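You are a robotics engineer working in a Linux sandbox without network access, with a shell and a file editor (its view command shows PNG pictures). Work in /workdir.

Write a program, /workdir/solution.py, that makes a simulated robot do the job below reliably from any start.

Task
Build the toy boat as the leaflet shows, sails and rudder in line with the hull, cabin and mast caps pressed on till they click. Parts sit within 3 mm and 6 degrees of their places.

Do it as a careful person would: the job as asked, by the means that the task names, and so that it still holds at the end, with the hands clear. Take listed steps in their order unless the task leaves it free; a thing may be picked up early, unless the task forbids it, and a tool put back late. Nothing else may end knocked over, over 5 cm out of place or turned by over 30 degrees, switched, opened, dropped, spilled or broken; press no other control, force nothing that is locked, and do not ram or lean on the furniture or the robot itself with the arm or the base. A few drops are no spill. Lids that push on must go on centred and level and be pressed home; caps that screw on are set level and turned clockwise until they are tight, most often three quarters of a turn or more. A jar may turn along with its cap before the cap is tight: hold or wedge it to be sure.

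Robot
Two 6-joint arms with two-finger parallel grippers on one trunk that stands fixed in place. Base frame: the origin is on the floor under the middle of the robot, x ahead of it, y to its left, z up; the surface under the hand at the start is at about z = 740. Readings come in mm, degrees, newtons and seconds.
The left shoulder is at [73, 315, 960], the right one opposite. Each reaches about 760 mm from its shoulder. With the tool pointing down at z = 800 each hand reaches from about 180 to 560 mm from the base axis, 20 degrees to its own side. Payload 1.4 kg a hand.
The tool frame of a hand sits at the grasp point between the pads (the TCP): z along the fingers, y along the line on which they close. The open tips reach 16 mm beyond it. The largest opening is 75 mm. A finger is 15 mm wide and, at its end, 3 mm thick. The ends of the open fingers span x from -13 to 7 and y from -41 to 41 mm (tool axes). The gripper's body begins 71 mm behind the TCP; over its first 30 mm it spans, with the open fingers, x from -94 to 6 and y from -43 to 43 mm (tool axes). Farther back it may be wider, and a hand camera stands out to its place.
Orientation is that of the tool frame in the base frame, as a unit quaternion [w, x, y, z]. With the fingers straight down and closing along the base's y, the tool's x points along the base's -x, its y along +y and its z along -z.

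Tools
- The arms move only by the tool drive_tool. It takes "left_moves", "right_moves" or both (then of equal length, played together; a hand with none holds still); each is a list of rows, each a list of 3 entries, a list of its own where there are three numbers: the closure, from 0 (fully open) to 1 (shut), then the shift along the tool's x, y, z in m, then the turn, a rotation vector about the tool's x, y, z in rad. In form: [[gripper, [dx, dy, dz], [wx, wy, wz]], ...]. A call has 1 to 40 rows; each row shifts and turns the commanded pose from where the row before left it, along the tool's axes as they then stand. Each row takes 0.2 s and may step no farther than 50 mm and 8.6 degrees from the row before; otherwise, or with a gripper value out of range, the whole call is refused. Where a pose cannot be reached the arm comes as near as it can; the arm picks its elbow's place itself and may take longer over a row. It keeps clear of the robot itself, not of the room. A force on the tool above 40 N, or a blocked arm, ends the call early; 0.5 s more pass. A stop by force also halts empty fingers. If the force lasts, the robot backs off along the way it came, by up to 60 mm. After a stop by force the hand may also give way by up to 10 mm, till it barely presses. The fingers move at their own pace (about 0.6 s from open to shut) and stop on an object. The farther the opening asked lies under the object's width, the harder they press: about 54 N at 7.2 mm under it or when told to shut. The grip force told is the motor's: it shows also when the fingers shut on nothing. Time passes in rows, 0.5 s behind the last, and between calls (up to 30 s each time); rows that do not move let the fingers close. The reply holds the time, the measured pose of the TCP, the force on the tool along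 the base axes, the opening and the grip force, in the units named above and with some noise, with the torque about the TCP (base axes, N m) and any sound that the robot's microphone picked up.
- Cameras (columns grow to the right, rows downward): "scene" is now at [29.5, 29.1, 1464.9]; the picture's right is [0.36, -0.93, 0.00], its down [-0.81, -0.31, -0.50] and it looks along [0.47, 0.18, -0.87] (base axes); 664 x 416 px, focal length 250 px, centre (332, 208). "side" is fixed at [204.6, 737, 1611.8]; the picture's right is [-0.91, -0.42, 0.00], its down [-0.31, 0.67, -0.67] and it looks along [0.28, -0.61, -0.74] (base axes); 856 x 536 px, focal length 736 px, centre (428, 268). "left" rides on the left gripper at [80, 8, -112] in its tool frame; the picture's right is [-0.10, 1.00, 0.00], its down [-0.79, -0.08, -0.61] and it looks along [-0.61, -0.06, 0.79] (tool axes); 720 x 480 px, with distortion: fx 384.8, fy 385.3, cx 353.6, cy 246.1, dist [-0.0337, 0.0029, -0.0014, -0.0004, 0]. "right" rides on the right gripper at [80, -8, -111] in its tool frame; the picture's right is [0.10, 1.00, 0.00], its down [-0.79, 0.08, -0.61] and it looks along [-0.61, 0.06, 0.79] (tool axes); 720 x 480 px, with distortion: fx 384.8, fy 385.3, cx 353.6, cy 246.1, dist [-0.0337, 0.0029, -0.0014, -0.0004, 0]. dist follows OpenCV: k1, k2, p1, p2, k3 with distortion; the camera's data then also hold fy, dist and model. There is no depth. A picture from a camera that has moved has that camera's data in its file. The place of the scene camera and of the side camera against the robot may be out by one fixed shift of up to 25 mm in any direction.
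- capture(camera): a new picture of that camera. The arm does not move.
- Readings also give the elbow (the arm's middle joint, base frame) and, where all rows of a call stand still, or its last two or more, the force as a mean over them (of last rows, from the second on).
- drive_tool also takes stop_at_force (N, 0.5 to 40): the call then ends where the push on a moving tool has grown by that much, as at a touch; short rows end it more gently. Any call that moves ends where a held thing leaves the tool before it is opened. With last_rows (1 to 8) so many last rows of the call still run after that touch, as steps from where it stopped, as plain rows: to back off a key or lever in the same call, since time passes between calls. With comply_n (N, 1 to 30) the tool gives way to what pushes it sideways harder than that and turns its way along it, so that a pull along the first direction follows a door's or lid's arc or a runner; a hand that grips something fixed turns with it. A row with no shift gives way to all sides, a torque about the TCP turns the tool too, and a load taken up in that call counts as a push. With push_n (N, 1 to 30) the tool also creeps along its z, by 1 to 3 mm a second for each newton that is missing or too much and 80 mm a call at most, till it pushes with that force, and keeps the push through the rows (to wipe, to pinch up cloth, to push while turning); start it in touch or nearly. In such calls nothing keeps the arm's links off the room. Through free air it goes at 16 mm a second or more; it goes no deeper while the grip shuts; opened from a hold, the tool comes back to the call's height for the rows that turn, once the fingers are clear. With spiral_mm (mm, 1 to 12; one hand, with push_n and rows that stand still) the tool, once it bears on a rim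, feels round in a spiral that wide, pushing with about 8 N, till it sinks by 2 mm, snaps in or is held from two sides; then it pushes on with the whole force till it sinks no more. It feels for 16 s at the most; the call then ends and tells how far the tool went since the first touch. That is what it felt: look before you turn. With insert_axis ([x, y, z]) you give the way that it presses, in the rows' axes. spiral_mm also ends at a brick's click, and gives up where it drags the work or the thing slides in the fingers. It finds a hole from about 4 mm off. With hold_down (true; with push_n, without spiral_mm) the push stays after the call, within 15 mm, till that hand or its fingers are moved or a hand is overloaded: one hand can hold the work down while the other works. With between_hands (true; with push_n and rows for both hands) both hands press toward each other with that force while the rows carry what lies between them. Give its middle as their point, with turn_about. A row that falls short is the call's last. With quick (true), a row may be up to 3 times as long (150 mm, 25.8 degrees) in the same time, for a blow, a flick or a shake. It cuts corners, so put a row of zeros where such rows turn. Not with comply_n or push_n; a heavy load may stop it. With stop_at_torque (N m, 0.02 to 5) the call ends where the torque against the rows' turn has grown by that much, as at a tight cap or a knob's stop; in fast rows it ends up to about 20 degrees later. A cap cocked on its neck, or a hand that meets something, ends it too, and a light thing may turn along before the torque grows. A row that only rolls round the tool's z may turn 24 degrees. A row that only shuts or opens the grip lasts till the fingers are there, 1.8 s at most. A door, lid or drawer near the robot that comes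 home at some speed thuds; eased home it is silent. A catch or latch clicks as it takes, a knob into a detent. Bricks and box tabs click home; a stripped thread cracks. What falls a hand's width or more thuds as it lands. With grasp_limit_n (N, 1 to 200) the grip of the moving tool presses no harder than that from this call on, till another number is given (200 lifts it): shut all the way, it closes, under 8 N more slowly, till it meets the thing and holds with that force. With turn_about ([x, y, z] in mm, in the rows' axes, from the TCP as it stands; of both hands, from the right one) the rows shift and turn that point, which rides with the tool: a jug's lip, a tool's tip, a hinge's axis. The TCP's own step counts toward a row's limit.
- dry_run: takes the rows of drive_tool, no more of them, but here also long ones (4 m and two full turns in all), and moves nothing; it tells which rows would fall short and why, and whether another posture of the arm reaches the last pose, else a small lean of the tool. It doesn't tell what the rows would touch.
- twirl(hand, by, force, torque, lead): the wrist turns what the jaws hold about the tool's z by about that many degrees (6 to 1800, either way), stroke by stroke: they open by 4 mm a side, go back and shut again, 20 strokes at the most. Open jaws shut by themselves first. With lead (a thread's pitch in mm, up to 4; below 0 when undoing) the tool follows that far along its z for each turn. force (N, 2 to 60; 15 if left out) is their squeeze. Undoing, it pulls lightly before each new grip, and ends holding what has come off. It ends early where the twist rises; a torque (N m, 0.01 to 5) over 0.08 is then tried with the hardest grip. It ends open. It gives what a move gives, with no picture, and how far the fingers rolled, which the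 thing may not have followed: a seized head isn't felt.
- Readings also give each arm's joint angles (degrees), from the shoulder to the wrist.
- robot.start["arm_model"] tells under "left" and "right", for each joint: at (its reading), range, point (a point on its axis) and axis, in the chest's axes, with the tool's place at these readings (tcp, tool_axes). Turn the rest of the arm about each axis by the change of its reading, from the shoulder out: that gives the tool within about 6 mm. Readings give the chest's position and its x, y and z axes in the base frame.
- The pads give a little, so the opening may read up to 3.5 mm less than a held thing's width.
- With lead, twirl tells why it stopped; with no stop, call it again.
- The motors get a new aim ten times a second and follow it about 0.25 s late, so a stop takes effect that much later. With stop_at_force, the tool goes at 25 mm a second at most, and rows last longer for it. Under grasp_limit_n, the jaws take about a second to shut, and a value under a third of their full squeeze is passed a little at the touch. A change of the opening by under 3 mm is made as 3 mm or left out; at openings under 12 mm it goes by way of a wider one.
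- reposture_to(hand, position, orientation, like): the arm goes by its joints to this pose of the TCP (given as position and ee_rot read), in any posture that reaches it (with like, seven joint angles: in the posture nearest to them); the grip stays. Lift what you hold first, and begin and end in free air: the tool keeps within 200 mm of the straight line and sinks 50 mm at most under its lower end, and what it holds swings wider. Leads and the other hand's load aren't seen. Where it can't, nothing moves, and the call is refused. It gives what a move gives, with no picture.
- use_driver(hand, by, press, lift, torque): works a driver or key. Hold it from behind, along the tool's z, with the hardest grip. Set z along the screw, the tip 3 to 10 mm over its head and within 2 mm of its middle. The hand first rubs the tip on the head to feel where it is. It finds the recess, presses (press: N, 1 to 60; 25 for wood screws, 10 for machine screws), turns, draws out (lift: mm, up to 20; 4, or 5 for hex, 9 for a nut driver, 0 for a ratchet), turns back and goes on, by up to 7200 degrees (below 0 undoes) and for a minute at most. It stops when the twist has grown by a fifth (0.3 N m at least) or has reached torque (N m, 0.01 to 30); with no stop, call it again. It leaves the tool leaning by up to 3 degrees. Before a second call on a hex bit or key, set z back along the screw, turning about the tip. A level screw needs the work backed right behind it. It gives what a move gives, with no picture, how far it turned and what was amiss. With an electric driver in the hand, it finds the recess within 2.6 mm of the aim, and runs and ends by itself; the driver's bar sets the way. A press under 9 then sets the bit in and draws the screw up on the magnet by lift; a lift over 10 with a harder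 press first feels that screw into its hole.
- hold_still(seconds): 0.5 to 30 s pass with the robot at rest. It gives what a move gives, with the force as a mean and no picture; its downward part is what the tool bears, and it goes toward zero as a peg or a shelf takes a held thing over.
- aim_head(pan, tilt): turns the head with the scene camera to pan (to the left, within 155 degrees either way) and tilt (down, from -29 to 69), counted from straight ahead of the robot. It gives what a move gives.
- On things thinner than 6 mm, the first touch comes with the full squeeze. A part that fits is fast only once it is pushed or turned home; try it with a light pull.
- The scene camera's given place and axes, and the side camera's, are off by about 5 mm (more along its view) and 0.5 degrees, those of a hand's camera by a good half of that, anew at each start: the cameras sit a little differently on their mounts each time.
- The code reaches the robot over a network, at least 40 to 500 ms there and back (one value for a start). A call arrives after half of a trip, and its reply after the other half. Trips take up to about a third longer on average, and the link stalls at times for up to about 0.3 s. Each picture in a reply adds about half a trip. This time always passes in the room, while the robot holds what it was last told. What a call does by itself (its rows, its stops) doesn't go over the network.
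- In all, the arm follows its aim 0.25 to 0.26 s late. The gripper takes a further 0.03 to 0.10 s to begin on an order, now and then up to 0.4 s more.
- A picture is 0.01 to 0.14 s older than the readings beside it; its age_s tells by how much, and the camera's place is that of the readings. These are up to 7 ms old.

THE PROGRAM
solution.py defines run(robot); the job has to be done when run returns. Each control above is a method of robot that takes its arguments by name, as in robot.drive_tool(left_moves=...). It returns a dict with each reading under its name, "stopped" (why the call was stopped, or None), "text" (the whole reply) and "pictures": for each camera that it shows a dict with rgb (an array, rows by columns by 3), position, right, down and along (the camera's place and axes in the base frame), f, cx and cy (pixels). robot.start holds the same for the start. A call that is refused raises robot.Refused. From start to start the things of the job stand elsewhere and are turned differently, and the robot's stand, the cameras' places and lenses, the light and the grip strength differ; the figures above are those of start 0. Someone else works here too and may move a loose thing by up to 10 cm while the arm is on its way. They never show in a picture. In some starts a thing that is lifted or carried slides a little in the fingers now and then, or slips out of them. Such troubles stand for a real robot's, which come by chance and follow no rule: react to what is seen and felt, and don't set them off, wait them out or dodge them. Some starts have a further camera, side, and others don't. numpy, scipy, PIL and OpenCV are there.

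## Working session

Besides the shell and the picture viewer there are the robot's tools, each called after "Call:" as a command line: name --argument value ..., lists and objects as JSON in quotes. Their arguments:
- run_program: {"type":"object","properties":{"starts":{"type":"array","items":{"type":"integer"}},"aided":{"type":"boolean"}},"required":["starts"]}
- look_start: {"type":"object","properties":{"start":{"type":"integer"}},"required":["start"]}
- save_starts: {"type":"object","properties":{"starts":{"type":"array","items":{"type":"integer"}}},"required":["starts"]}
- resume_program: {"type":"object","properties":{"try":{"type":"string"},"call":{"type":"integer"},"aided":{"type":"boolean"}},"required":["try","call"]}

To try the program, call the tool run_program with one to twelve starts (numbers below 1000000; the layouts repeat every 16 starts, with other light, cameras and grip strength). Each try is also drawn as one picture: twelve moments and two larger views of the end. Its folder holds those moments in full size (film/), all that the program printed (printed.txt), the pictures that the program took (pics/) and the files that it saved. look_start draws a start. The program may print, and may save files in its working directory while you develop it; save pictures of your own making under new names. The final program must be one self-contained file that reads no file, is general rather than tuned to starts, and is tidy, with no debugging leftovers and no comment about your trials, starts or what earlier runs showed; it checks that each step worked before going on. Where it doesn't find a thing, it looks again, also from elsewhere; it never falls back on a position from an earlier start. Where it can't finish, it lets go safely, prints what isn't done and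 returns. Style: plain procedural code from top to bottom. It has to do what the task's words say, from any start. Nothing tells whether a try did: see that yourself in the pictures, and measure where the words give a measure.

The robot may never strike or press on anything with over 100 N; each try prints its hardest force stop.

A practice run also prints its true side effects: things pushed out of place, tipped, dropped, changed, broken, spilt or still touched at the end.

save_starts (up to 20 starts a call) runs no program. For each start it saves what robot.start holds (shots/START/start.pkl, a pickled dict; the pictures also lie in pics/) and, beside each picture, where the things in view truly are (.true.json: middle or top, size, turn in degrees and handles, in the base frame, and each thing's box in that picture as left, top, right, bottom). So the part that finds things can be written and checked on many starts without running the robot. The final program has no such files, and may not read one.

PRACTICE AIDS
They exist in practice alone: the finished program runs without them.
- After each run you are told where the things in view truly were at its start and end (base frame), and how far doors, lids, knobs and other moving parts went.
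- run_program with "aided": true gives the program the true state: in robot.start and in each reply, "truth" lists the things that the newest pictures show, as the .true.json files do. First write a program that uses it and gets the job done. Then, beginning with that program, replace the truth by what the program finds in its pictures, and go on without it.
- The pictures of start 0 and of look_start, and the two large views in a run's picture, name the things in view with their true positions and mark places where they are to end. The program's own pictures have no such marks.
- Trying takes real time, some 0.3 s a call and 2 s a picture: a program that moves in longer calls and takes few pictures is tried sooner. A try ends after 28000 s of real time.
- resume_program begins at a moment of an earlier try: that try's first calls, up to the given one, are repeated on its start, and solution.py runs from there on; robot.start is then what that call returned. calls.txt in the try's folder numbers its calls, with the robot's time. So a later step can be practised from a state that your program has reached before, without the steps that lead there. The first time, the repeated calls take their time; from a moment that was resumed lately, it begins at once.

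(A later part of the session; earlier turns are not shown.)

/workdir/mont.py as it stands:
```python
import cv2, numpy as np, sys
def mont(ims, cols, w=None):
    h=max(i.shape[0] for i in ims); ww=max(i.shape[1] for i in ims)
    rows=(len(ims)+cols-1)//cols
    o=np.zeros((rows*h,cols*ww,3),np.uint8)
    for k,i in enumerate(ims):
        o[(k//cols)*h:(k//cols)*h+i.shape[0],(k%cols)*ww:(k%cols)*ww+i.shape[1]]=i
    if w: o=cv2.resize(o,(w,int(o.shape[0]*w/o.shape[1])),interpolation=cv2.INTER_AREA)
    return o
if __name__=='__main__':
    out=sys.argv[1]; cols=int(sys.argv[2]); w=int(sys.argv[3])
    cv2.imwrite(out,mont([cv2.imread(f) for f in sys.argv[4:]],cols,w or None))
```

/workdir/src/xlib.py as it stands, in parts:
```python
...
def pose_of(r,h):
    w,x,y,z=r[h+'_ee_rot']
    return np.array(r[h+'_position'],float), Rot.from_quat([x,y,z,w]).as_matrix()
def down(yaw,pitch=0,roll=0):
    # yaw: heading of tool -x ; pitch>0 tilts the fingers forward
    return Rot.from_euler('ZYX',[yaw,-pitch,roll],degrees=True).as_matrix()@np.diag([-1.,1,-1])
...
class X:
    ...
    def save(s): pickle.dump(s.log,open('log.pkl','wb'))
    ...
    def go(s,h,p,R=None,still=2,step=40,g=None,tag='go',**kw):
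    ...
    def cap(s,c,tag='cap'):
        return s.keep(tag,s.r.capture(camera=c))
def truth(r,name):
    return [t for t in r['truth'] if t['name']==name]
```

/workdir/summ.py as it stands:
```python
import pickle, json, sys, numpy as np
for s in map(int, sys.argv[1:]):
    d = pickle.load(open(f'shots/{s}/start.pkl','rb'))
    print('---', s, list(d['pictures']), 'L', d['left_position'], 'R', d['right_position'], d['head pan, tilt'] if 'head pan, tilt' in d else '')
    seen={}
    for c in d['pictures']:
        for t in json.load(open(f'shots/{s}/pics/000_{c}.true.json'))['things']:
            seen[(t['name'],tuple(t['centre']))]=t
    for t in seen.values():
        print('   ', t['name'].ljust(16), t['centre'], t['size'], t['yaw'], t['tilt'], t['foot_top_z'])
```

Call:
run_program --starts '[1]' --aided true

```text
start 1: the program ran to its end; ended at 18 s after 15 calls; force stops 0; side effects: none; picture: runs/002_start1/film.png
truly, at the start (base frame, mm): boat hull middle [453.0, 102.0, 773.0], turned -12.0 degrees; ballast weight middle [683.0, -97.0, 756.0], turned 103.0 degrees; life ring middle [528.0, -118.0, 747.0], turned 29.0 degrees; rudder middle [544.0, 262.0, 769.0], turned 89.0 degrees; mast middle [447.0, 382.0, 827.0], turned -91.0 degrees; white sail middle [496.0, 359.0, 831.0], turned -91.0 degrees; mast middle [445.0, 322.0, 827.0], turned -91.0 degrees; red sail middle [546.0, 357.0, 831.0], turned -91.0 degrees; boat cabin middle [640.0, -33.0, 751.0], turned -69.0 degrees; mast cap middle [540.0, -27.0, 750.0], turned 151.0 degrees; mast cap middle [654.0, -364.0, 750.0], turned -161.0 degrees; rigging block middle [493.0, 336.0, 777.0], turned -91.0 degrees
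truly, at the end (base frame, mm): boat hull middle [453.0, 102.0, 773.0], turned -12.0 degrees; ballast weight middle [683.0, -97.0, 756.0], turned 103.0 degrees; life ring middle [528.0, -118.0, 747.0], turned 29.0 degrees; rudder middle [544.0, 262.0, 769.0], turned 89.0 degrees; mast middle [447.0, 382.0, 827.0], turned -91.0 degrees; white sail middle [496.0, 359.0, 831.0], turned -91.0 degrees; mast middle [445.0, 322.0, 827.0], turned -91.0 degrees; red sail middle [546.0, 357.0, 831.0], turned -91.0 degrees; boat cabin middle [640.0, -33.0, 751.0], turned -69.0 degrees; mast cap middle [540.0, -27.0, 750.0], turned 151.0 degrees; mast cap middle [654.0, -364.0, 750.0], turned -161.0 degrees; leaflet middle [849.0, -274.0, 873.0], turned -91.0 degrees; rigging block middle [493.0, 336.0, 777.0], turned -91.0 degrees
aw': -12.0, 'tilt': 0, 'foot_top_z': [740.0, 806.0]}, {'name': 'ballast weight', 'centre': [683.0, -97.0, 756.0], 'size': [24.0, 24.0, 33.0], 'yaw': 103.0, 'tilt': 0, 'foot_top_z': [740.0, 773.0]}, {'name': 'life ring', 'centre': [528.0, -118.0, 747.0], 'size': [41.0, 41.0, 15.0], 'yaw': 29.0, 'tilt': 0, 'foot_top_z': [740.0, 755.0]}, {'name': 'rudder', 'centre': [544.0, 262.0, 769.0], 'size': [76.0, 12.0, 50.0], 'yaw': 89.0, 'tilt': 2, 'foot_top_z': [743.0, 796.0]}, {'name': 'mast', 'centre': [447.0, 382.0,
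go right t 2.2 cmd [ 400 -300 1000] err [-0.3  1.2  0.4] rot [0.3 0.3 0.3] F [-2.2, 1.2, -0.7] open 74.9 q [0.0, 6.2, 0.0, 93.3, 60.8, 89.6, -0.1] None []
time_s: 2.2
left_position: [242.4, 483.5, 1024.9]
left_ee_rot: [0.001, -0.002, 1.0, 0.004]
left_contact_force: [-0.8, 0.3, 0.3]
left_mean force: [-0.44, 0.08, -0.3]
left_wrist_torque: [0.0, -0.02, 0.04]
left_opening: 74.9
left_gripper_force: 0.1
left_joint angles: [-38.9, 4.6, 0.0, 89.5, 85.5, 90.3, -38.7]
left_elbow: [91.9, 325.8, 1223.0]
right_position: [399.7, -298.8, 1000.4]
right_ee_rot: [0.171, -0.002, 0.985, 0.003]
right_contact_force: [-2.2, 1.2, -0.7]
right_mean force: [-2.61, 0.02, -1.35]
right_wrist_torque: [0.04, 0.03, 0.03]
right_opening: 74.9
right_gripper_force: 0.1
right_joint angles: [0.0, 6.2, 0.0, 93.3, 60.8, 89.6, -0.1]
right_elbow: [107.9, -300.0, 1222.1]
right joints allow a turn about the tool's z of: [120.0, -120.0]
chest position: [0.2, 0.0, 960.1]
chest axes: [[1.0, 0.0, 0.0], [0.0, 1.0, 0.0], [0.0, 0.0, 1.0]]
head pan, tilt: [-2.4, 55.8]
taken
go right t 4.4 cmd [ 500 -300 1000] err [-0.3  1.2  0.1] rot [0.1 0.1 0. ] F [0.7, 0.8, 1.6] open 74.9 q [0.1, 14.6, 0.0, 87.6, 42.9, 89.9, 0.1] None []
go right t 6.8 cmd [ 560 -230 1000] err [-1.8  0.7 -0.3] rot [0.2 0.3 0.6] F [-3.3, -1.1, -1.1] open 74.9 q [9.5, 20.9, 0.0, 84.0, 30.7, 96.1, 6.5] None []
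go right t 9.3 cmd [ 560 -370 1000] err [ 0.5 -1.6  3.4] rot [ 0.2 -0.4 -0.4] F [-3.8, 1.0, -1.8] open 74.9 q [-9.8, 21.0, 0.0, 83.3, 30.7, 83.1, -6.6] None []
go right t 11.8 cmd [ 580 -300  900] err [-0.9  2.7 -0.6] rot [-0.3  0.3  0.3] F [0.7, -1.0, 2.5] open 74.9 q [0.4, 24.6, 0.0, 109.1, -8.4, 90.2, -0.2] None []
go right t 13.9 cmd [ 580 -230  900] err [ 0.1  1.2 -0.6] rot [-0.1 -0.   0.5] F [0.4, 0.2, 1.0] open 74.9 q [9.8, 25.8, 0.0, 107.4, -7.9, 97.8, 5.3] None []
go right t 16.4 cmd [ 580 -370  900] err [ 1.2 -1.   1.2] rot [-0.1 -0.3 -0.3] F [-3.5, 1.2, 0.3] open 74.9 q [-9.7, 25.8, 0.0, 107.3, -8.0, 82.4, -5.5] None []
```

```bash
cd /workdir; ls -R runs/002_start1; head -c 1500 runs/002_start1/printed.txt; cat runs/002_start1/calls.txt; cd runs/002_start1/pics; python3 /workdir/mont.py /workdir/view/a.png 3 0 $(ls *right.png | tail -7)
```

```text
runs/002_start1:
calls.txt
film
film.png
log.pkl
pics
printed.txt
solution.py

runs/002_start1/film:
00_0s.png
01_0s.png
02_7s.png
03_7s.png
04_7s.png
05_12s.png
06_12s.png
07_17s.png
08_17s.png
09_17s.png
10_18s.png
11_18s.png

runs/002_start1/pics:
000_left.json
000_left.png
000_right.json
000_right.png
000_scene.json
000_scene.png
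000_side.json
000_side.png
002_right.json
002_right.png
004_right.json
004_right.png
007_right.json
007_right.png
009_right.json
009_right.png
011_right.json
011_right.png
014_right.json
014_right.png
016_right.json
016_right.png
017_scene.json
017_scene.png
/workdir/runs/002_start1 ['.link', 'solution.py', 'printed.txt', 'pics'] True 3.13.15 (main, Aug  5 2026, 12:25:43) [GCC 15.3.0]
dict_keys(['stopped', 'text', 'time_s', 'left_position', 'left_ee_rot', 'left_contact_force', 'left_wrist_torque', 'left_opening', 'left_gripper_force', 'left_joint angles', 'left_elbow', 'right_position', 'right_ee_rot', 'right_contact_force', 'right_wrist_torque', 'right_opening', 'right_gripper_force', 'right_joint angles', 'right_elbow', 'chest position', 'chest axes', 'head pan, tilt', 'truth', 'pictures', 'arm_model'])
[{'name': 'boat hull', 'centre': [453.0, 102.0, 773.0], 'size': [300.0, 92.0, 66.0], 'yaw': -12.0, 'tilt': 0, 'foot_top_z': [740.0, 806.0]}, {'name': 'ballast weight', 'centre': [683.0, -97.0, 756.0], 'size': [24.0, 24.0, 33.0], 'yaw': 103.0, 'tilt': 0, 'foot_top_z': [740.0, 773.0]}, {'name': 'life ring', 'centre': [528.0, -118.0, 747.0], 'size': [41.0, 41.0, 15.0], 'yaw': 29.0, 'tilt': 0, 'foot_top_z': [740.0, 755.0]}, {'name': 'rudder', 'centre': [544.0, 262.0, 769.0], 'size': [76.0, 12.0, 50.0], 'yaw': 89.0, 'tilt': 2, 'foot_top_z': [743.0, 796.0]}, {'name': 'mast', 'centre': [447.0, 382.0,
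go right t 2.2 cmd [ 400 -300 1000] err [-0.3  1.2  0.4] rot [0.3 0.3 0.3] F [-2.2, 1.2, -0.7] open 74.9 q [0.0, 6.2, 0.0, 93.3, 60.8, 89.6, -0.1] None []
time_s: 2.2
left_position: [242.4, 483.5, 1024.9]
left_ee_rot: [0.001, -0.002, 1.0, 0.004]
left_contact_force: [-0.8, 0.3, 0.3]
left_mean force: [-0.44, 0.08, -0.3]
left_wrist_torque: [01 2.2 s drive_tool
2 2.5 s capture
3 4.4 s drive_tool
4 4.8 s capture
5 6.8 s drive_tool
6 7.1 s capture
7 9.3 s drive_tool
8 9.6 s capture
9 11.8 s drive_tool
10 12.1 s capture
11 13.9 s drive_tool
12 14.2 s capture
13 16.4 s drive_tool
14 16.7 s capture
15 17.2 s capture
```

View /workdir/view/a.png

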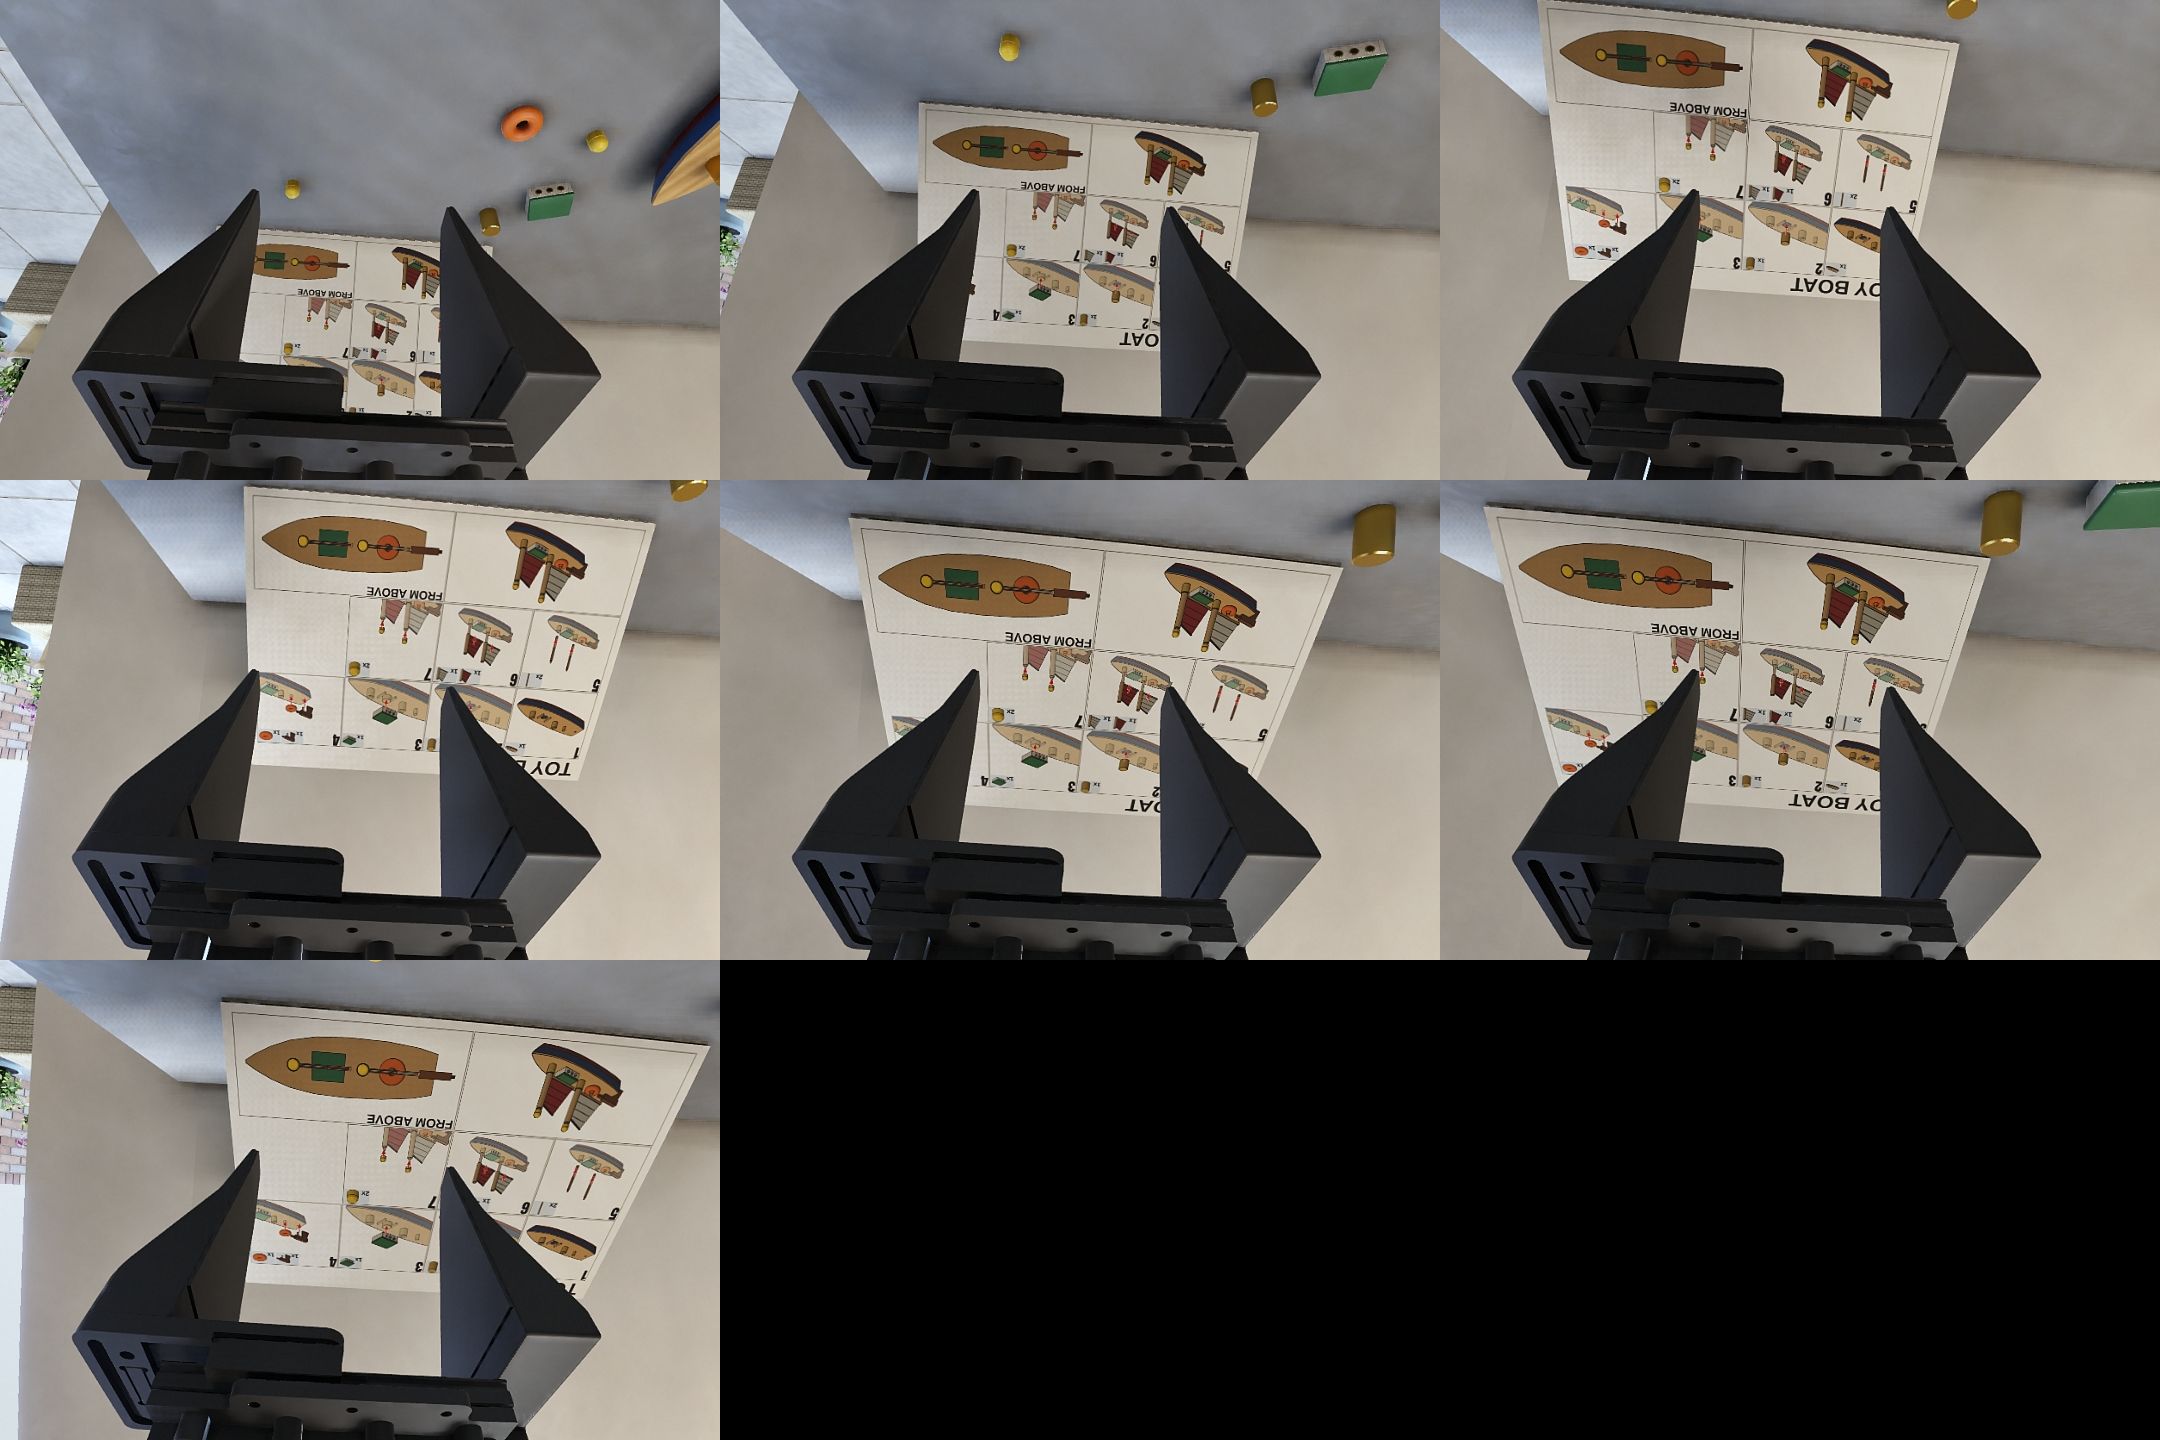

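```bash
cd /workdir; python3 - <<'E'
import cv2,numpy as np
a=cv2.imread('runs/002_start1/pics/016_right.png')
b=cv2.imread('runs/002_start1/pics/011_right.png')
a=cv2.resize(a[30:340,210:720],None,fx=3,fy=3,interpolation=cv2.INTER_CUBIC)[::-1,::-1]
cv2.imwrite('view/a.png',a)
E
```

```text
(no output)
```

View /workdir/view/a.png

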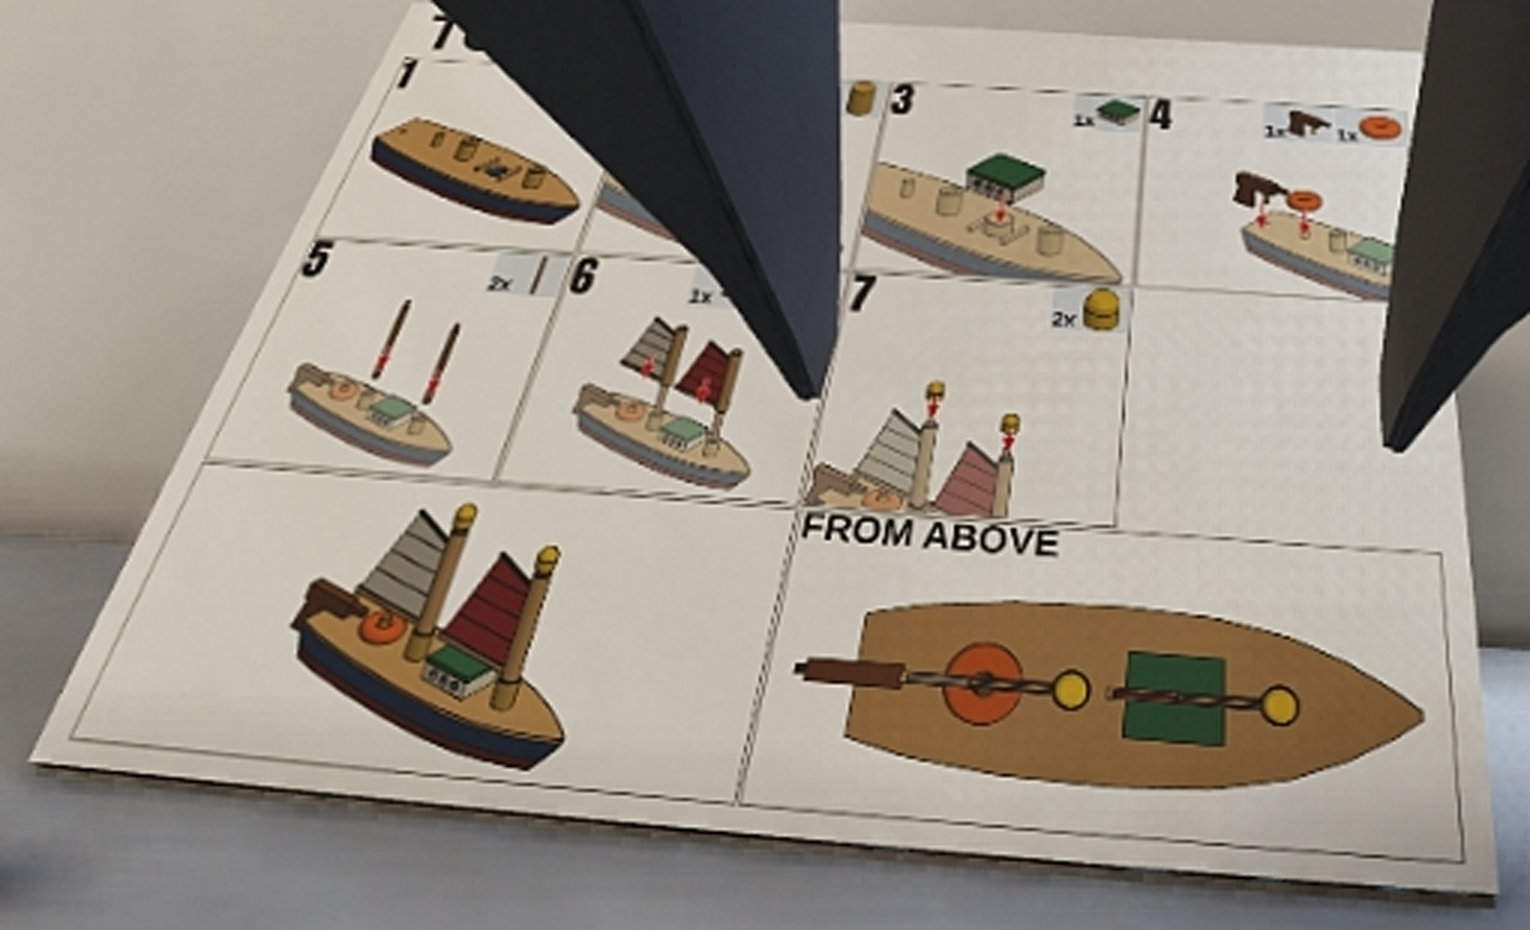

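Call:
save_starts --starts '[16,17,18,19,20,21,22,23,24,25,26,27,28,29,30,31,33,49,65,81]'

```text
shots/16: start.pkl, pics/000_scene.true.json, pics/000_right.true.json, pics/000_left.true.json, pics/000_side.true.json
shots/17: start.pkl, pics/000_scene.true.json, pics/000_right.true.json, pics/000_left.true.json, pics/000_side.true.json
shots/18: start.pkl, pics/000_scene.true.json, pics/000_right.true.json, pics/000_left.true.json, pics/000_side.true.json
shots/19: start.pkl, pics/000_scene.true.json, pics/000_right.true.json, pics/000_left.true.json, pics/000_side.true.json
shots/20: start.pkl, pics/000_scene.true.json, pics/000_right.true.json, pics/000_left.true.json, pics/000_side.true.json
shots/21: start.pkl, pics/000_scene.true.json, pics/000_right.true.json, pics/000_left.true.json, pics/000_side.true.json
shots/22: start.pkl, pics/000_scene.true.json, pics/000_right.true.json, pics/000_left.true.json, pics/000_side.true.json
shots/23: start.pkl, pics/000_scene.true.json, pics/000_right.true.json, pics/000_left.true.json, pics/000_side.true.json
shots/24: start.pkl, pics/000_scene.true.json, pics/000_right.true.json, pics/000_left.true.json, pics/000_side.true.json
shots/25: start.pkl, pics/000_scene.true.json, pics/000_right.true.json, pics/000_left.true.json, pics/000_side.true.json
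shots/26: start.pkl, pics/000_scene.true.json, pics/000_right.true.json, pics/000_left.true.json, pics/000_side.true.json
shots/27: start.pkl, pics/000_scene.true.json, pics/000_right.true.json, pics/000_left.true.json, pics/000_side.true.json
shots/28: start.pkl, pics/000_scene.true.json, pics/000_right.true.json, pics/000_left.true.json, pics/000_side.true.json
shots/29: start.pkl, pics/000_scene.true.json, pics/000_right.true.json, pics/000_left.true.json, pics/000_side.true.json
shots/30: start.pkl, pics/000_scene.true.json, pics/000_right.true.json, pics/000_left.true.json, pics/000_side.true.json
shots/31: start.pkl, pics/000_scene.true.json, pics/000_right.true.json, pics/000_left.true.json, pics/000_side.true.json
shots/33: start.pkl, pics/000_scene.true.json, pics/000_right.true.json, pics/000_left.true.json, pics/000_side.true.json
shots/49: start.pkl, pics/000_scene.true.json, pics/000_right.true.json, pics/000_left.true.json, pics/000_side.true.json
shots/65: start.pkl, pics/000_scene.true.json, pics/000_right.true.json, pics/000_left.true.json, pics/000_side.true.json
shots/81: start.pkl, pics/000_scene.true.json, pics/000_right.true.json, pics/000_left.true.json, pics/000_side.true.json
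```

```bash
cd /workdir; python3 summ.py 1 17 33 49 65 81 7 23| grep -E "^---|hull|block|leaf|cabin"; python3 - <<'E'
import pickle,numpy as np
from scipy.spatial.transform import Rotation as Rot
np.set_printoptions(precision=2,suppress=True,linewidth=150)
for s in (0,1,33):
  d=pickle.load(open(f'/workdir/shots/{s}/start.pkl','rb'))
  for h in('left','right'):
    m=d['arm_model'][h]
    P=np.array(m['point']);A=np.array(m['axis']);q=np.array(m['at']); tcp=np.array(m['tcp']); T=np.array(m['tool_axes']).T
    tgt=np.array([0,0,0,90,90,90,0.])
    for j in range(7):
        if j==2: continue
        R=Rot.from_rotvec(A[j]/np.linalg.norm(A[j])*np.radians(tgt[j]-q[j])).as_matrix()
        P[j+1:]=(P[j+1:]-P[j])@R.T+P[j]; A[j+1:]=A[j+1:]@R.T; tcp=R@(tcp-P[j])+P[j]; T=R@T
    print(s,h,P.tolist() and np.round(P,1).tolist(),np.round(A,3).tolist(),tcp,np.round(T,3).tolist())
for s in list(range(0,32,3)):
  d=pickle.load(open(f'/workdir/shots/{s}/start.pkl','rb'))
  o=[]
  for h in('left','right'):
    p=d['pictures'][h]; w,x,y,z=d[h+'_ee_rot']; R=Rot.from_quat([x,y,z,w]).as_matrix()
    o+=[R.T@(p['position']-d[h+'_position']),R.T@p['along'],p['f'],p['cx'],p['cy']]
  print(s,list(d['pictures']),*o,p['rgb'].shape,p['dist'][:2], d['pictures']['scene']['f'], d['pictures']['scene']['rgb'].shape,d['pictures']['scene']['position'])
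E
```

```text
--- 1 ['scene', 'right', 'left', 'side'] L [242.5, 483.4, 1024.9] R [277.2, -438.4, 1022.0] [-2.4, 55.8]
    boat hull        [453.0, 102.0, 773.0] [300.0, 92.0, 66.0] -12.0 0 [740.0, 806.0]
    boat cabin       [640.0, -33.0, 751.0] [52.0, 44.0, 22.0] -69.0 0 [740.0, 762.0]
    rigging block    [493.0, 336.0, 777.0] [156.0, 145.0, 74.0] -91.0 0 [740.0, 814.0]
--- 17 ['scene', 'right', 'left', 'side'] L [241.9, 482.6, 1003.0] R [277.2, -438.3, 1020.6] [-4.4, 54.2]
    boat hull        [453.0, 102.0, 773.0] [300.0, 92.0, 66.0] -12.0 0 [740.0, 806.0]
    boat cabin       [640.0, -33.0, 751.0] [52.0, 44.0, 22.0] -69.0 0 [740.0, 762.0]
    rigging block    [493.0, 336.0, 777.0] [156.0, 145.0, 74.0] -91.0 0 [740.0, 814.0]
--- 33 ['scene', 'right', 'left', 'side'] L [242.1, 483.1, 1025.5] R [276.3, -437.6, 970.1] [2.2, 66.3]
    boat hull        [453.0, 102.0, 773.0] [300.0, 92.0, 66.0] -12.0 0 [740.0, 806.0]
    boat cabin       [640.0, -33.0, 751.0] [52.0, 44.0, 22.0] -69.0 0 [740.0, 762.0]
    rigging block    [493.0, 336.0, 777.0] [156.0, 145.0, 74.0] -91.0 0 [740.0, 814.0]
--- 49 ['scene', 'right', 'left', 'side'] L [243.3, 486.0, 972.7] R [276.7, -438.0, 970.3] [4.1, 53.5]
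    boat hull        [453.0, 102.0, 773.0] [300.0, 92.0, 66.0] -12.0 0 [740.0, 806.0]
    boat cabin       [640.0, -33.0, 751.0] [52.0, 44.0, 22.0] -69.0 0 [740.0, 762.0]
    rigging block    [493.0, 336.0, 777.0] [156.0, 145.0, 74.0] -91.0 0 [740.0, 814.0]
--- 65 ['scene', 'right', 'left', 'side'] L [242.1, 483.5, 1003.6] R [313.8, -114.8, 972.9] [7.0, 58.4]
    boat hull        [453.0, 102.0, 773.0] [300.0, 92.0, 66.0] -12.0 0 [740.0, 806.0]
    boat cabin       [640.0, -33.0, 751.0] [52.0, 44.0, 22.0] -69.0 0 [740.0, 762.0]
    rigging block    [493.0, 336.0, 777.0] [156.0, 145.0, 74.0] -91.0 0 [740.0, 814.0]
--- 81 ['scene', 'right', 'left', 'side'] L [241.2, 482.1, 972.0] R [276.6, -437.6, 970.2] [-0.2, 57.5]
    boat hull        [453.0, 103.0, 773.0] [300.0, 92.0, 66.0] -12.0 0 [740.0, 806.0]
    boat cabin       [640.0, -33.0, 751.0] [52.0, 44.0, 22.0] -69.0 0 [740.0, 762.0]
    rigging block    [493.0, 336.0, 777.0] [156.0, 145.0, 74.0] -91.0 0 [740.0, 814.0]
--- 7 ['scene', 'right', 'left', 'side'] L [271.1, 448.9, 972.9] R [296.1, -154.7, 972.9] [0.2, 60.9]
    boat hull        [387.0, -274.0, 773.0] [300.0, 92.0, 66.0] -144.0 0 [740.0, 806.0]
    boat cabin       [682.0, -317.0, 751.0] [52.0, 44.0, 22.0] -3.0 0 [740.0, 762.0]
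    rigging block    [451.0, 311.0, 777.0] [156.0, 145.0, 74.0] -123.0 0 [740.0, 814.0]
--- 23 ['scene', 'right', 'left', 'side'] L [272.5, 450.8, 972.8] R [297.2, -151.7, 1029.4] [-3.3, 59.4]
    boat hull        [387.0, -274.0, 773.0] [300.0, 92.0, 66.0] -144.0 0 [740.0, 806.0]
    boat cabin       [682.0, -317.0, 751.0] [52.0, 44.0, 22.0] -3.0 0 [740.0, 762.0]
    rigging block    [451.0, 311.0, 777.0] [156.0, 145.0, 74.0] -123.0 0 [740.0, 814.0]
0 left [[60.0, 300.0, -40.9], [80.0, 300.0, 0.0], [80.0, 300.0, 0.0], [80.0, 300.0, 264.0], [325.0, 300.0, 323.9], [364.5, 300.0, 250.0], [325.0, 300.0, 214.6]] [[0.0, 0.0, -1.0], [-0.0, 1.0, 0.0], [0.0, 0.0, 0.0], [-0.0, 1.0, -0.0], [-0.0, 1.0, -0.0], [1.0, 0.0, -0.0], [0.0, 0.0, 1.0]] [280.98 300.02  83.64] [[-1.0, 0.0, -0.0], [-0.0, 1.0, -0.0], [0.0, -0.0, -1.0]]
0 right [[60.0, -300.0, -40.9], [80.0, -300.0, 0.0], [80.0, -300.0, 0.0], [80.0, -300.0, 264.0], [325.0, -300.0, 324.1], [364.5, -300.0, 250.0], [325.0, -300.0, 214.8]] [[0.0, 0.0, 1.0], [-0.0, 1.0, 0.0], [0.0, 0.0, 0.0], [-0.0, 1.0, 0.0], [-0.0, 1.0, -0.0], [-1.0, -0.0, -0.0], [0.0, -0.0, -1.0]] [ 281.01 -300.     83.73] [[-1.0, -0.0, 0.0], [-0.0, 1.0, -0.0], [-0.0, 0.0, -1.0]]
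1 left [[60.0, 300.0, -40.9], [80.0, 299.9, 0.0], [80.0, 299.9, 0.0], [80.0, 300.0, 264.0], [325.0, 299.9, 324.0], [364.6, 300.0, 250.0], [325.0, 300.0, 214.7]] [[0.0, 0.0, -1.0], [-0.0, 1.0, 0.0], [0.0, 0.0, 0.0], [-0.0, 1.0, -0.0], [-0.0, 1.0, 0.0], [1.0, 0.0, -0.0], [0.0, 0.0, 1.0]] [281.04 299.97  83.72] [[-1.0, -0.0, -0.0], [-0.0, 1.0, -0.0], [0.0, -0.0, -1.0]]
1 right [[60.0, -300.0, -40.9], [80.0, -300.0, 0.0], [80.0, -300.0, 0.0], [79.9, -299.9, 264.0], [324.9, -300.0, 324.0], [364.4, -300.0, 250.0], [325.0, -300.0, 214.7]] [[0.0, 0.0, 1.0], [0.0, 1.0, 0.0], [0.0, 0.0, 0.0], [0.0, 1.0, -0.0], [0.0, 1.0, -0.0], [-1.0, 0.0, 0.0], [0.0, 0.0, -1.0]] [ 280.97 -299.96   83.7 ] [[-1.0, 0.0, 0.0], [0.0, 1.0, 0.0], [0.0, 0.0, -1.0]]
33 left [[60.0, 300.0, -40.9], [80.0, 299.9, -0.0], [80.0, 299.9, -0.0], [80.0, 300.0, 264.0], [325.0, 300.0, 324.0], [364.5, 300.0, 250.0], [325.0, 300.0, 214.7]] [[0.0, 0.0, -1.0], [0.0, 1.0, 0.0], [0.0, 0.0, 0.0], [0.0, 1.0, 0.0], [0.0, 1.0, 0.0], [1.0, -0.0, 0.0], [-0.0, 0.0, 1.0]] [281.04 300.06  83.71] [[-1.0, -0.0, 0.0], [0.0, 1.0, -0.0], [-0.0, -0.0, -1.0]]
33 right [[60.0, -300.0, -40.9], [79.9, -299.9, 0.0], [79.9, -299.9, 0.0], [80.0, -299.9, 264.0], [325.0, -300.0, 324.0], [364.5, -300.0, 250.0], [325.0, -300.0, 214.7]] [[0.0, 0.0, 1.0], [-0.0, 1.0, 0.0], [0.0, 0.0, 0.0], [-0.0, 1.0, -0.0], [-0.0, 1.0, 0.0], [-1.0, -0.0, 0.0], [-0.0, -0.0, -1.0]] [ 280.95 -300.02   83.66] [[-1.0, -0.0, -0.0], [-0.0, 1.0, -0.0], [0.0, -0.0, -1.0]]
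0 ['scene', 'right', 'left', 'side'] [  80.18    6.86 -110.29] [-0.61 -0.06  0.79] 384.8 353.6 246.1 [  80.61   -7.35 -110.77] [-0.61  0.06  0.79] 384.8 353.6 246.1 (480, 720, 3) [-0.03  0.  ] 250.5 (416, 664, 3) [  29.5   29.1 1464.9]
3 ['scene', 'right', 'left', 'side'] [  80.13    8.76 -109.83] [-0.61 -0.06  0.79] 384.8 353.6 246.1 [  79.63   -7.9  -110.37] [-0.61  0.06  0.79] 384.8 353.6 246.1 (480, 720, 3) [-0.03  0.  ] 306.7 (416, 664, 3) [  29.4   27.8 1464.4]
6 ['scene', 'right', 'left', 'side'] [  80.79    7.51 -110.19] [-0.61 -0.06  0.79] 384.8 353.6 246.1 [  80.16   -7.76 -110.34] [-0.61  0.06  0.79] 384.8 353.6 246.1 (480, 720, 3) [-0.03  0.  ] 312.1 (416, 664, 3) [  32.7   18.5 1464.8]
9 ['scene', 'right', 'left', 'side'] [  79.68    6.66 -109.83] [-0.61 -0.06  0.79] 384.8 353.6 246.1 [  80.27   -7.85 -110.89] [-0.61  0.06  0.79] 384.8 353.6 246.1 (480, 720, 3) [-0.03  0.  ] 254.7 (416, 664, 3) [  38.5   12.6 1469.1]
12 ['scene', 'right', 'left', 'side'] [  80.97    8.23 -110.12] [-0.61 -0.06  0.79] 384.8 353.6 246.1 [  79.93   -7.44 -110.88] [-0.61  0.06  0.79] 384.8 353.6 246.1 (480, 720, 3) [-0.03  0.  ] 320.1 (416, 664, 3) [  49.     7.8 1480.2]
15 ['scene', 'right', 'left', 'side'] [  80.12    7.66 -109.92] [-0.61 -0.06  0.79] 384.8 353.6 246.1 [  80.05   -7.86 -110.66] [-0.61  0.06  0.79] 384.8 353.6 246.1 (480, 720, 3) [-0.03  0.  ] 277.6 (416, 664, 3) [  34.    -6.  1464.2]
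18 ['scene', 'right', 'left', 'side'] [  79.45    7.42 -110.08] [-0.61 -0.06  0.79] 384.8 353.6 246.1 [  80.25   -8.14 -110.85] [-0.61  0.06  0.79] 384.8 353.6 246.1 (480, 720, 3) [-0.03  0.  ] 309.2 (416, 664, 3) [  25.9   14.1 1458.5]
21 ['scene', 'right', 'left', 'side'] [  79.78    8.16 -110.08] [-0.61 -0.06  0.79] 384.8 353.6 246.1 [  79.66   -7.76 -110.64] [-0.61  0.06  0.79] 384.8 353.6 246.1 (480, 720, 3) [-0.03  0.  ] 302.1 (416, 664, 3) [  45.     1.3 1475. ]
24 ['scene', 'right', 'left', 'side'] [  79.68    6.94 -110.1 ] [-0.61 -0.06  0.79] 384.8 353.6 246.1 [  80.37   -7.83 -110.78] [-0.61  0.06  0.79] 384.8 353.6 246.1 (480, 720, 3) [-0.03  0.  ] 268.5 (416, 664, 3) [  42.     7.8 1472.1]
27 ['scene', 'right', 'left', 'side'] [  81.45    7.65 -109.57] [-0.61 -0.06  0.79] 384.8 353.6 246.1 [  79.82   -7.04 -110.18] [-0.61  0.06  0.79] 384.8 353.6 246.1 (480, 720, 3) [-0.03  0.  ] 319.0 (416, 664, 3) [  29.8   40.5 1469.6]
30 ['scene', 'right', 'left', 'side'] [  81.23    7.52 -109.25] [-0.61 -0.06  0.79] 384.8 353.6 246.1 [  80.01   -7.8  -110.63] [-0.61  0.06  0.79] 384.8 353.6 246.1 (480, 720, 3) [-0.03  0.  ] 283.4 (416, 664, 3) [  38.5   -4.5 1468.3]
```

```bash
cd /workdir; cat >> src/xlib.py <<'E'
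SIDE={'left':1,'right':-1}
LO=np.array([-148,-88,2,-88,2,-118.]);HI=np.array([173,118,175,88,178,118.])
M=np.diag([1.,-1,1])
def fk(h,q):
    q=np.radians(q)
    Rz=Rot.from_rotvec([0,0,q[0]]).as_matrix(); Ry=lambda a:Rot.from_rotvec([0,a,0]).as_matrix()
    p=np.array([20.,0,0])+Ry(q[1])@[0,0,264]+Ry(q[1]+q[2]-np.pi/2)@[245,0,60]
    R=Ry(q[1]+q[2]+q[3]-np.pi); p=p+R@[0,0,-74]
    R=R@Rot.from_rotvec([-(q[4]-np.pi/2),0,0]).as_matrix()@Rot.from_rotvec([0,0,-q[5]]).as_matrix()@np.diag([-1.,1,-1])
    p=Rz@(p+R@[44,0,166.3])+[60,-300,960]; R=Rz@R
    return (p,R) if h=='right' else (M@p,M@R@M)
def ik(h,p,R):
    if h=='left': p,R=M@p,M@R@M
    W=p-R@[44,0,166.3]-[60,-300,960]
    q1=np.arctan2(W[1],W[0]); Rz=Rot.from_rotvec([0,0,-q1]).as_matrix(); W=Rz@W; R=Rz@R@np.diag([-1.,1,-1])
    a=np.arctan2(R[0,2],R[2,2]); b=np.arcsin(np.clip(R[1,2],-1,1)); c=-np.arctan2(R[1,0],R[1,1])
    x,z=W[0]+74*np.sin(a)-20,W[2]+74*np.cos(a); L=np.hypot(245,60); d=np.hypot(x,z)
    if d>264+L: return None
    e=np.arccos((d*d-264**2-L*L)/(2*264*L)); q2=np.arctan2(x,z)-np.arctan2(L*np.sin(e),264+L*np.cos(e)); q3=e+np.arctan2(60,245)
    q=np.degrees([q1,q2,q3,a+np.pi-q2-q3,b+np.pi/2,c])
    return q if (q>LO+1).all() and (q<HI-1).all() else None
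def view(h,target,dist,yaw,pitch,off=20,roll=0):
    R=down(yaw,pitch,roll); d=np.array([-np.sin(np.radians(off)),0,np.cos(np.radians(off))])
    return np.array(target,float)-R@(np.array([80,8*SIDE[h],-110])+dist*d),R
E
cat > /tmp/t.py <<'E'
import sys; sys.path.insert(0,'/workdir/src')
from xlib import *
L=pickle.load(open('/workdir/runs/002_start1/log.pkl','rb'))
for r in L:
    if 'left_position' not in r: print(r.keys()); continue
    for h in SIDE:
        q=np.delete(r[h+'_joint angles'],2); p,R=fk(h,q); p2,R2=pose_of(r,h)
        print(h,np.round(p-p2,1),np.round(np.degrees(Rot.from_matrix(R.T@R2).as_rotvec()),2),np.round(ik(h,p,R)-q,3))
E
python3 /tmp/t.py | head -12
cat > src/e2.py <<'E'
def run(robot):
    x=X(robot)
    H=np.array(truth(robot.start,'boat hull')[0]['centre']); B=np.array(truth(robot.start,'rigging block')[0]['centre'])
    def shoot(h,t,dist,yaw,pitch,zmin,tag,roll=0):
        p,R=view(h,t,dist,yaw,pitch,roll=roll)
        cam=p+R@[80,0,-110]
        if ik(h,p,R) is None or p[2]<zmin or cam[2]<zmin+20: print('skip',tag,yaw,pitch,np.round(p)); return
        x.go(h,p,R,tag=tag); x.cap(h,tag)
    x.go('left',[250,560,1000],down(50,10))
    x.go('right',[330,-100,960],down(30,10))
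    u=np.array([np.cos(np.radians(-12)),np.sin(np.radians(-12)),0])
    for s,d,yaw,pitch in [(0,330,90,0),(0,300,90,15),(0,330,60,15),(70,210,45,20),(20,200,60,20),(20,200,90,10),(-50,200,90,10),(-110,200,90,10),(-110,200,45,0),(-110,200,0,0),(-110,240,0,25),(-50,200,0,15),(20,200,0,25),(0,330,0,20),(0,330,130,0),(-50,220,130,0),(0,280,70,45),(-100,250,70,45)]:
        shoot('right',H+u*s+[0,0,10],d,yaw,pitch,835,'hull')
    x.go('right',[400,-100,920],down(30,15))
    for n in ('life ring','mast cap','boat cabin','ballast weight'):
        c=truth(robot.start,n)[0]['centre']
        for yaw,pitch in [(0,25),(25,40),(-15,45)]:
            shoot('right',c,185,yaw,pitch,785,n)
    x.go('right',[300,-400,980],down(-20,10))
    x.go('left',[330,400,1000],down(0,10))
    for t,d,yaw,pitch in [((0,0,30),350,0,15),((0,0,40),330,0,30),((0,0,70),260,0,25),((0,0,70),280,45,20),((0,0,70),300,80,15),((0,0,70),300,-45,20),((0,0,70),300,-85,15),((50,-60,30),300,0,30),((50,-60,30),300,60,25),((50,-60,30),300,90,20),((0,0,90),280,0,50)]:
        shoot('left',B+t,d,yaw,pitch,935,'block')
    x.go('left',[330,300,1000],down(0,10))
    for s,d,yaw,pitch in [(0,350,-30,15),(0,350,-90,10),(0,350,-130,0),(0,350,20,15)]:
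        shoot('left',H+u*s+[0,0,10],d,yaw,pitch,935,'hull')
    x.save()
E
cat src/xlib.py src/e2.py > solution.py
```

```text
left [-0.2  0.2  0.2] [ 0.03  0.01 -0.03] [ 0.  0. -0.  0.  0.  0.]
right [-0.  -0.1 -0.2] [ 0.04 -0.05 -0.06] [-0. -0.  0. -0.  0. -0.]
left [-0.1  0.1  0.2] [ 0.03  0.01 -0.03] [ 0.  0. -0.  0.  0.  0.]
right [-0.1 -0.1 -0.3] [ 0.02  0.   -0.07] [ 0. -0.  0.  0.  0.  0.]
dict_keys(['stopped', 'text', 'taken', 'truth', 'pictures', 'tag', 'cmd'])
left [-0.1  0.1  0.2] [ 0.03  0.01 -0.03] [ 0.  0. -0.  0.  0.  0.]
right [ 0.4 -0.1 -0. ] [ 0.05 -0.01  0.02] [-0.  0. -0.  0.  0. -0.]
dict_keys(['stopped', 'text', 'taken', 'truth', 'pictures', 'tag', 'cmd'])
left [-0.1  0.1  0.2] [ 0.03  0.01 -0.03] [ 0.  0. -0.  0.  0.  0.]
right [-0.  -0.2 -0.1] [-0.02  0.06  0.02] [ 0. -0.  0.  0.  0.  0.]
dict_keys(['stopped', 'text', 'taken', 'truth', 'pictures', 'tag', 'cmd'])
left [-0.1  0.1  0.2] [ 0.03  0.01 -0.03] [ 0.  0. -0.  0.  0.  0.]
```

Call:
run_program --starts '[1]' --aided true

```text
start 1: the program ran to its end; ended at 97 s after 60 calls; force stops 0; side effects: none; picture: runs/004_start1/film.png
truly, at the start (base frame, mm): boat hull middle [453.0, 102.0, 773.0], turned -12.0 degrees; ballast weight middle [683.0, -97.0, 756.0], turned 103.0 degrees; life ring middle [528.0, -118.0, 747.0], turned 29.0 degrees; rudder middle [544.0, 262.0, 769.0], turned 89.0 degrees; mast middle [447.0, 382.0, 827.0], turned -91.0 degrees; white sail middle [496.0, 359.0, 831.0], turned -91.0 degrees; mast middle [445.0, 322.0, 827.0], turned -91.0 degrees; red sail middle [546.0, 357.0, 831.0], turned -91.0 degrees; boat cabin middle [640.0, -33.0, 751.0], turned -69.0 degrees; mast cap middle [540.0, -27.0, 750.0], turned 151.0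 degrees; mast cap middle [654.0, -364.0, 750.0], turned -161.0 degrees; rigging block middle [493.0, 336.0, 777.0], turned -91.0 degrees
truly, at the end (base frame, mm): boat hull middle [453.0, 102.0, 773.0], turned -12.0 degrees; ballast weight middle [683.0, -97.0, 756.0], turned 103.0 degrees; life ring middle [528.0, -118.0, 747.0], turned 29.0 degrees; rudder middle [544.0, 262.0, 769.0], turned 89.0 degrees; mast middle [447.0, 382.0, 827.0], turned -91.0 degrees; white sail middle [496.0, 359.0, 831.0], turned -91.0 degrees; mast middle [445.0, 322.0, 827.0], turned -91.0 degrees; red sail middle [546.0, 357.0, 831.0], turned -91.0 degrees; boat cabin middle [640.0, -33.0, 751.0], turned -69.0 degrees; mast cap middle [540.0, -27.0, 750.0], turned 151.0 degrees; mast cap middle [654.0, -364.0, 750.0], turned -161.0 degrees; rigging block middle [493.0, 336.0, 777.0], turned -91.0 degrees
.3, 69.3, 0.0, 41.5, 31.3, 117.1, 30.8] None []
go right t 57.6 cmd [ 300 -400  980] err [-3.6 -1.4 -0.5] rot [-0.1 -0.1 -0.4] F [0.6, -0.3, -1.2] open 74.9 q [-23.0, -3.0, 0.0, 106.7, 66.2, 89.6, -2.6] None []
go left t 60.2 cmd [ 330  400 1000] err [-0.3  0.4  0.1] rot [0.1 0.2 0.4] F [-0.7, -0.9, -1.0] open 74.9 q [-19.4, 4.0, 0.0, 95.0, 71.7, 86.9, -18.8] None []
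block left t 62.0 cmd [ 398.   328.  1008.2] err [ 0.6  0.9 -1.1] rot [ 0.   0.1 -0.1] F [-3.1, -0.1, -1.7] open 74.9 q [-4.9, 11.0, 0.0, 85.6, 68.5, 88.7, -4.9] None []
block left t 64.1 cmd [364.5 328.  973.9] err [ 0.1  1.6 -1.5] rot [0.  0.3 0.4] F [2.6, -0.2, 1.5] open 74.9 q [-6.4, -10.1, 0.0, 117.7, 42.7, 87.0, -5.2] None []
block left t 66.2 cmd [428.1 328.  965. ] err [0.9 1.7 0.4] rot [ 0.  -0.3 -0.2] F [-3.4, 0.6, -1.6] open 74.9 q [-5.0, 7.9, 0.0, 100.5, 46.5, 87.9, -4.7] None []
block left t 69.3 cmd [451.2 282.8 985.5] err [ 0.6 -0.5 -0.2] rot [-0.1 -0.2 -0.2] F [-0.4, 0.6, -0.1] open 74.9 q [4.3, 20.5, 0.0, 78.5, 67.4, 105.0, 47.2] None []
skip block 80 15 [ 489.  269. 1007.]
block left t 73.4 cmd [ 430.7  386.9 1000.8] err [-0.3  0.5  0.2] rot [ 0.2 -0.1  0.4] F [-0.5, -0.1, 1.3] open 74.9 q [-15.3, 19.7, 0.0, 75.7, 74.2, 72.8, -58.4] None []
skip block -85 15 [ 479.  401. 1007.]
block left t 76.5 cmd [437.5 268.  944.6] err [-0.8  0.6 -0.1] rot [-0.1  0.3 -0.4] F [2.5, -0.7, 1.4] open 74.9 q [5.2, 6.4, 0.0, 108.2, 35.7, 92.2, 4.3] None []
block left t 80.0 cmd [503.4 191.3 953.2] err [-0.2 -0.5 -0.6] rot [-0.3 -0.1 -0.4] F [-4.7, 1.6, -2.2] open 74.9 q [17.5, 40.3, 0.0, 55.7, 77.9, 114.1, 75.8] None []
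skip block 90 20 [551. 196. 961.]
block left t 83.5 cmd [365.6 328.  953.3] err [-0.7  2.5 -0.5] rot [-0.2  0.5  0.2] F [2.8, -0.6, 0.5] open 74.9 q [-8.4, -25.3, 0.0, 141.9, 14.2, 83.7, -5.1] None []
go left t 86.4 cmd [ 330  300 1000] err [-1.   0.9 -0.3] rot [-0.2 -0.3 -0.2] F [-3.2, 1.4, -0.6] open 74.9 q [-0.3, -0.5, 0.0, 99.7, 70.4, 89.7, -0.4] None []
hull left t 88.6 cmd [366.7 142.6 984.2] err [-2.  -1.2  0.5] rot [0.1 0.2 0.3] F [-2.6, 1.6, -1.2] open 74.9 q [27.5, 11.6, 0.0, 90.0, 63.7, 89.4, -2.1] None []
hull left t 92.1 cmd [445.  179.1 991.7] err [-1.3  0.8  0.5] rot [-0.1 -0.3  0.3] F [-5.1, 1.3, -1.5] open 74.9 q [19.4, 30.5, 0.0, 61.9, 83.9, 80.7, -70.1] None []
skip hull -130 0 [ 472.  138. 1002.]
hull left t 96.8 cmd [366.5  62.  984.2] err [-0.2  0.7 -0.8] rot [-0.2 -0.2 -0.4] F [1.0, -0.9, 1.4] open 74.9 q [37.8, 23.3, 0.0, 74.5, 73.7, 102.6, 56.5] None []
```

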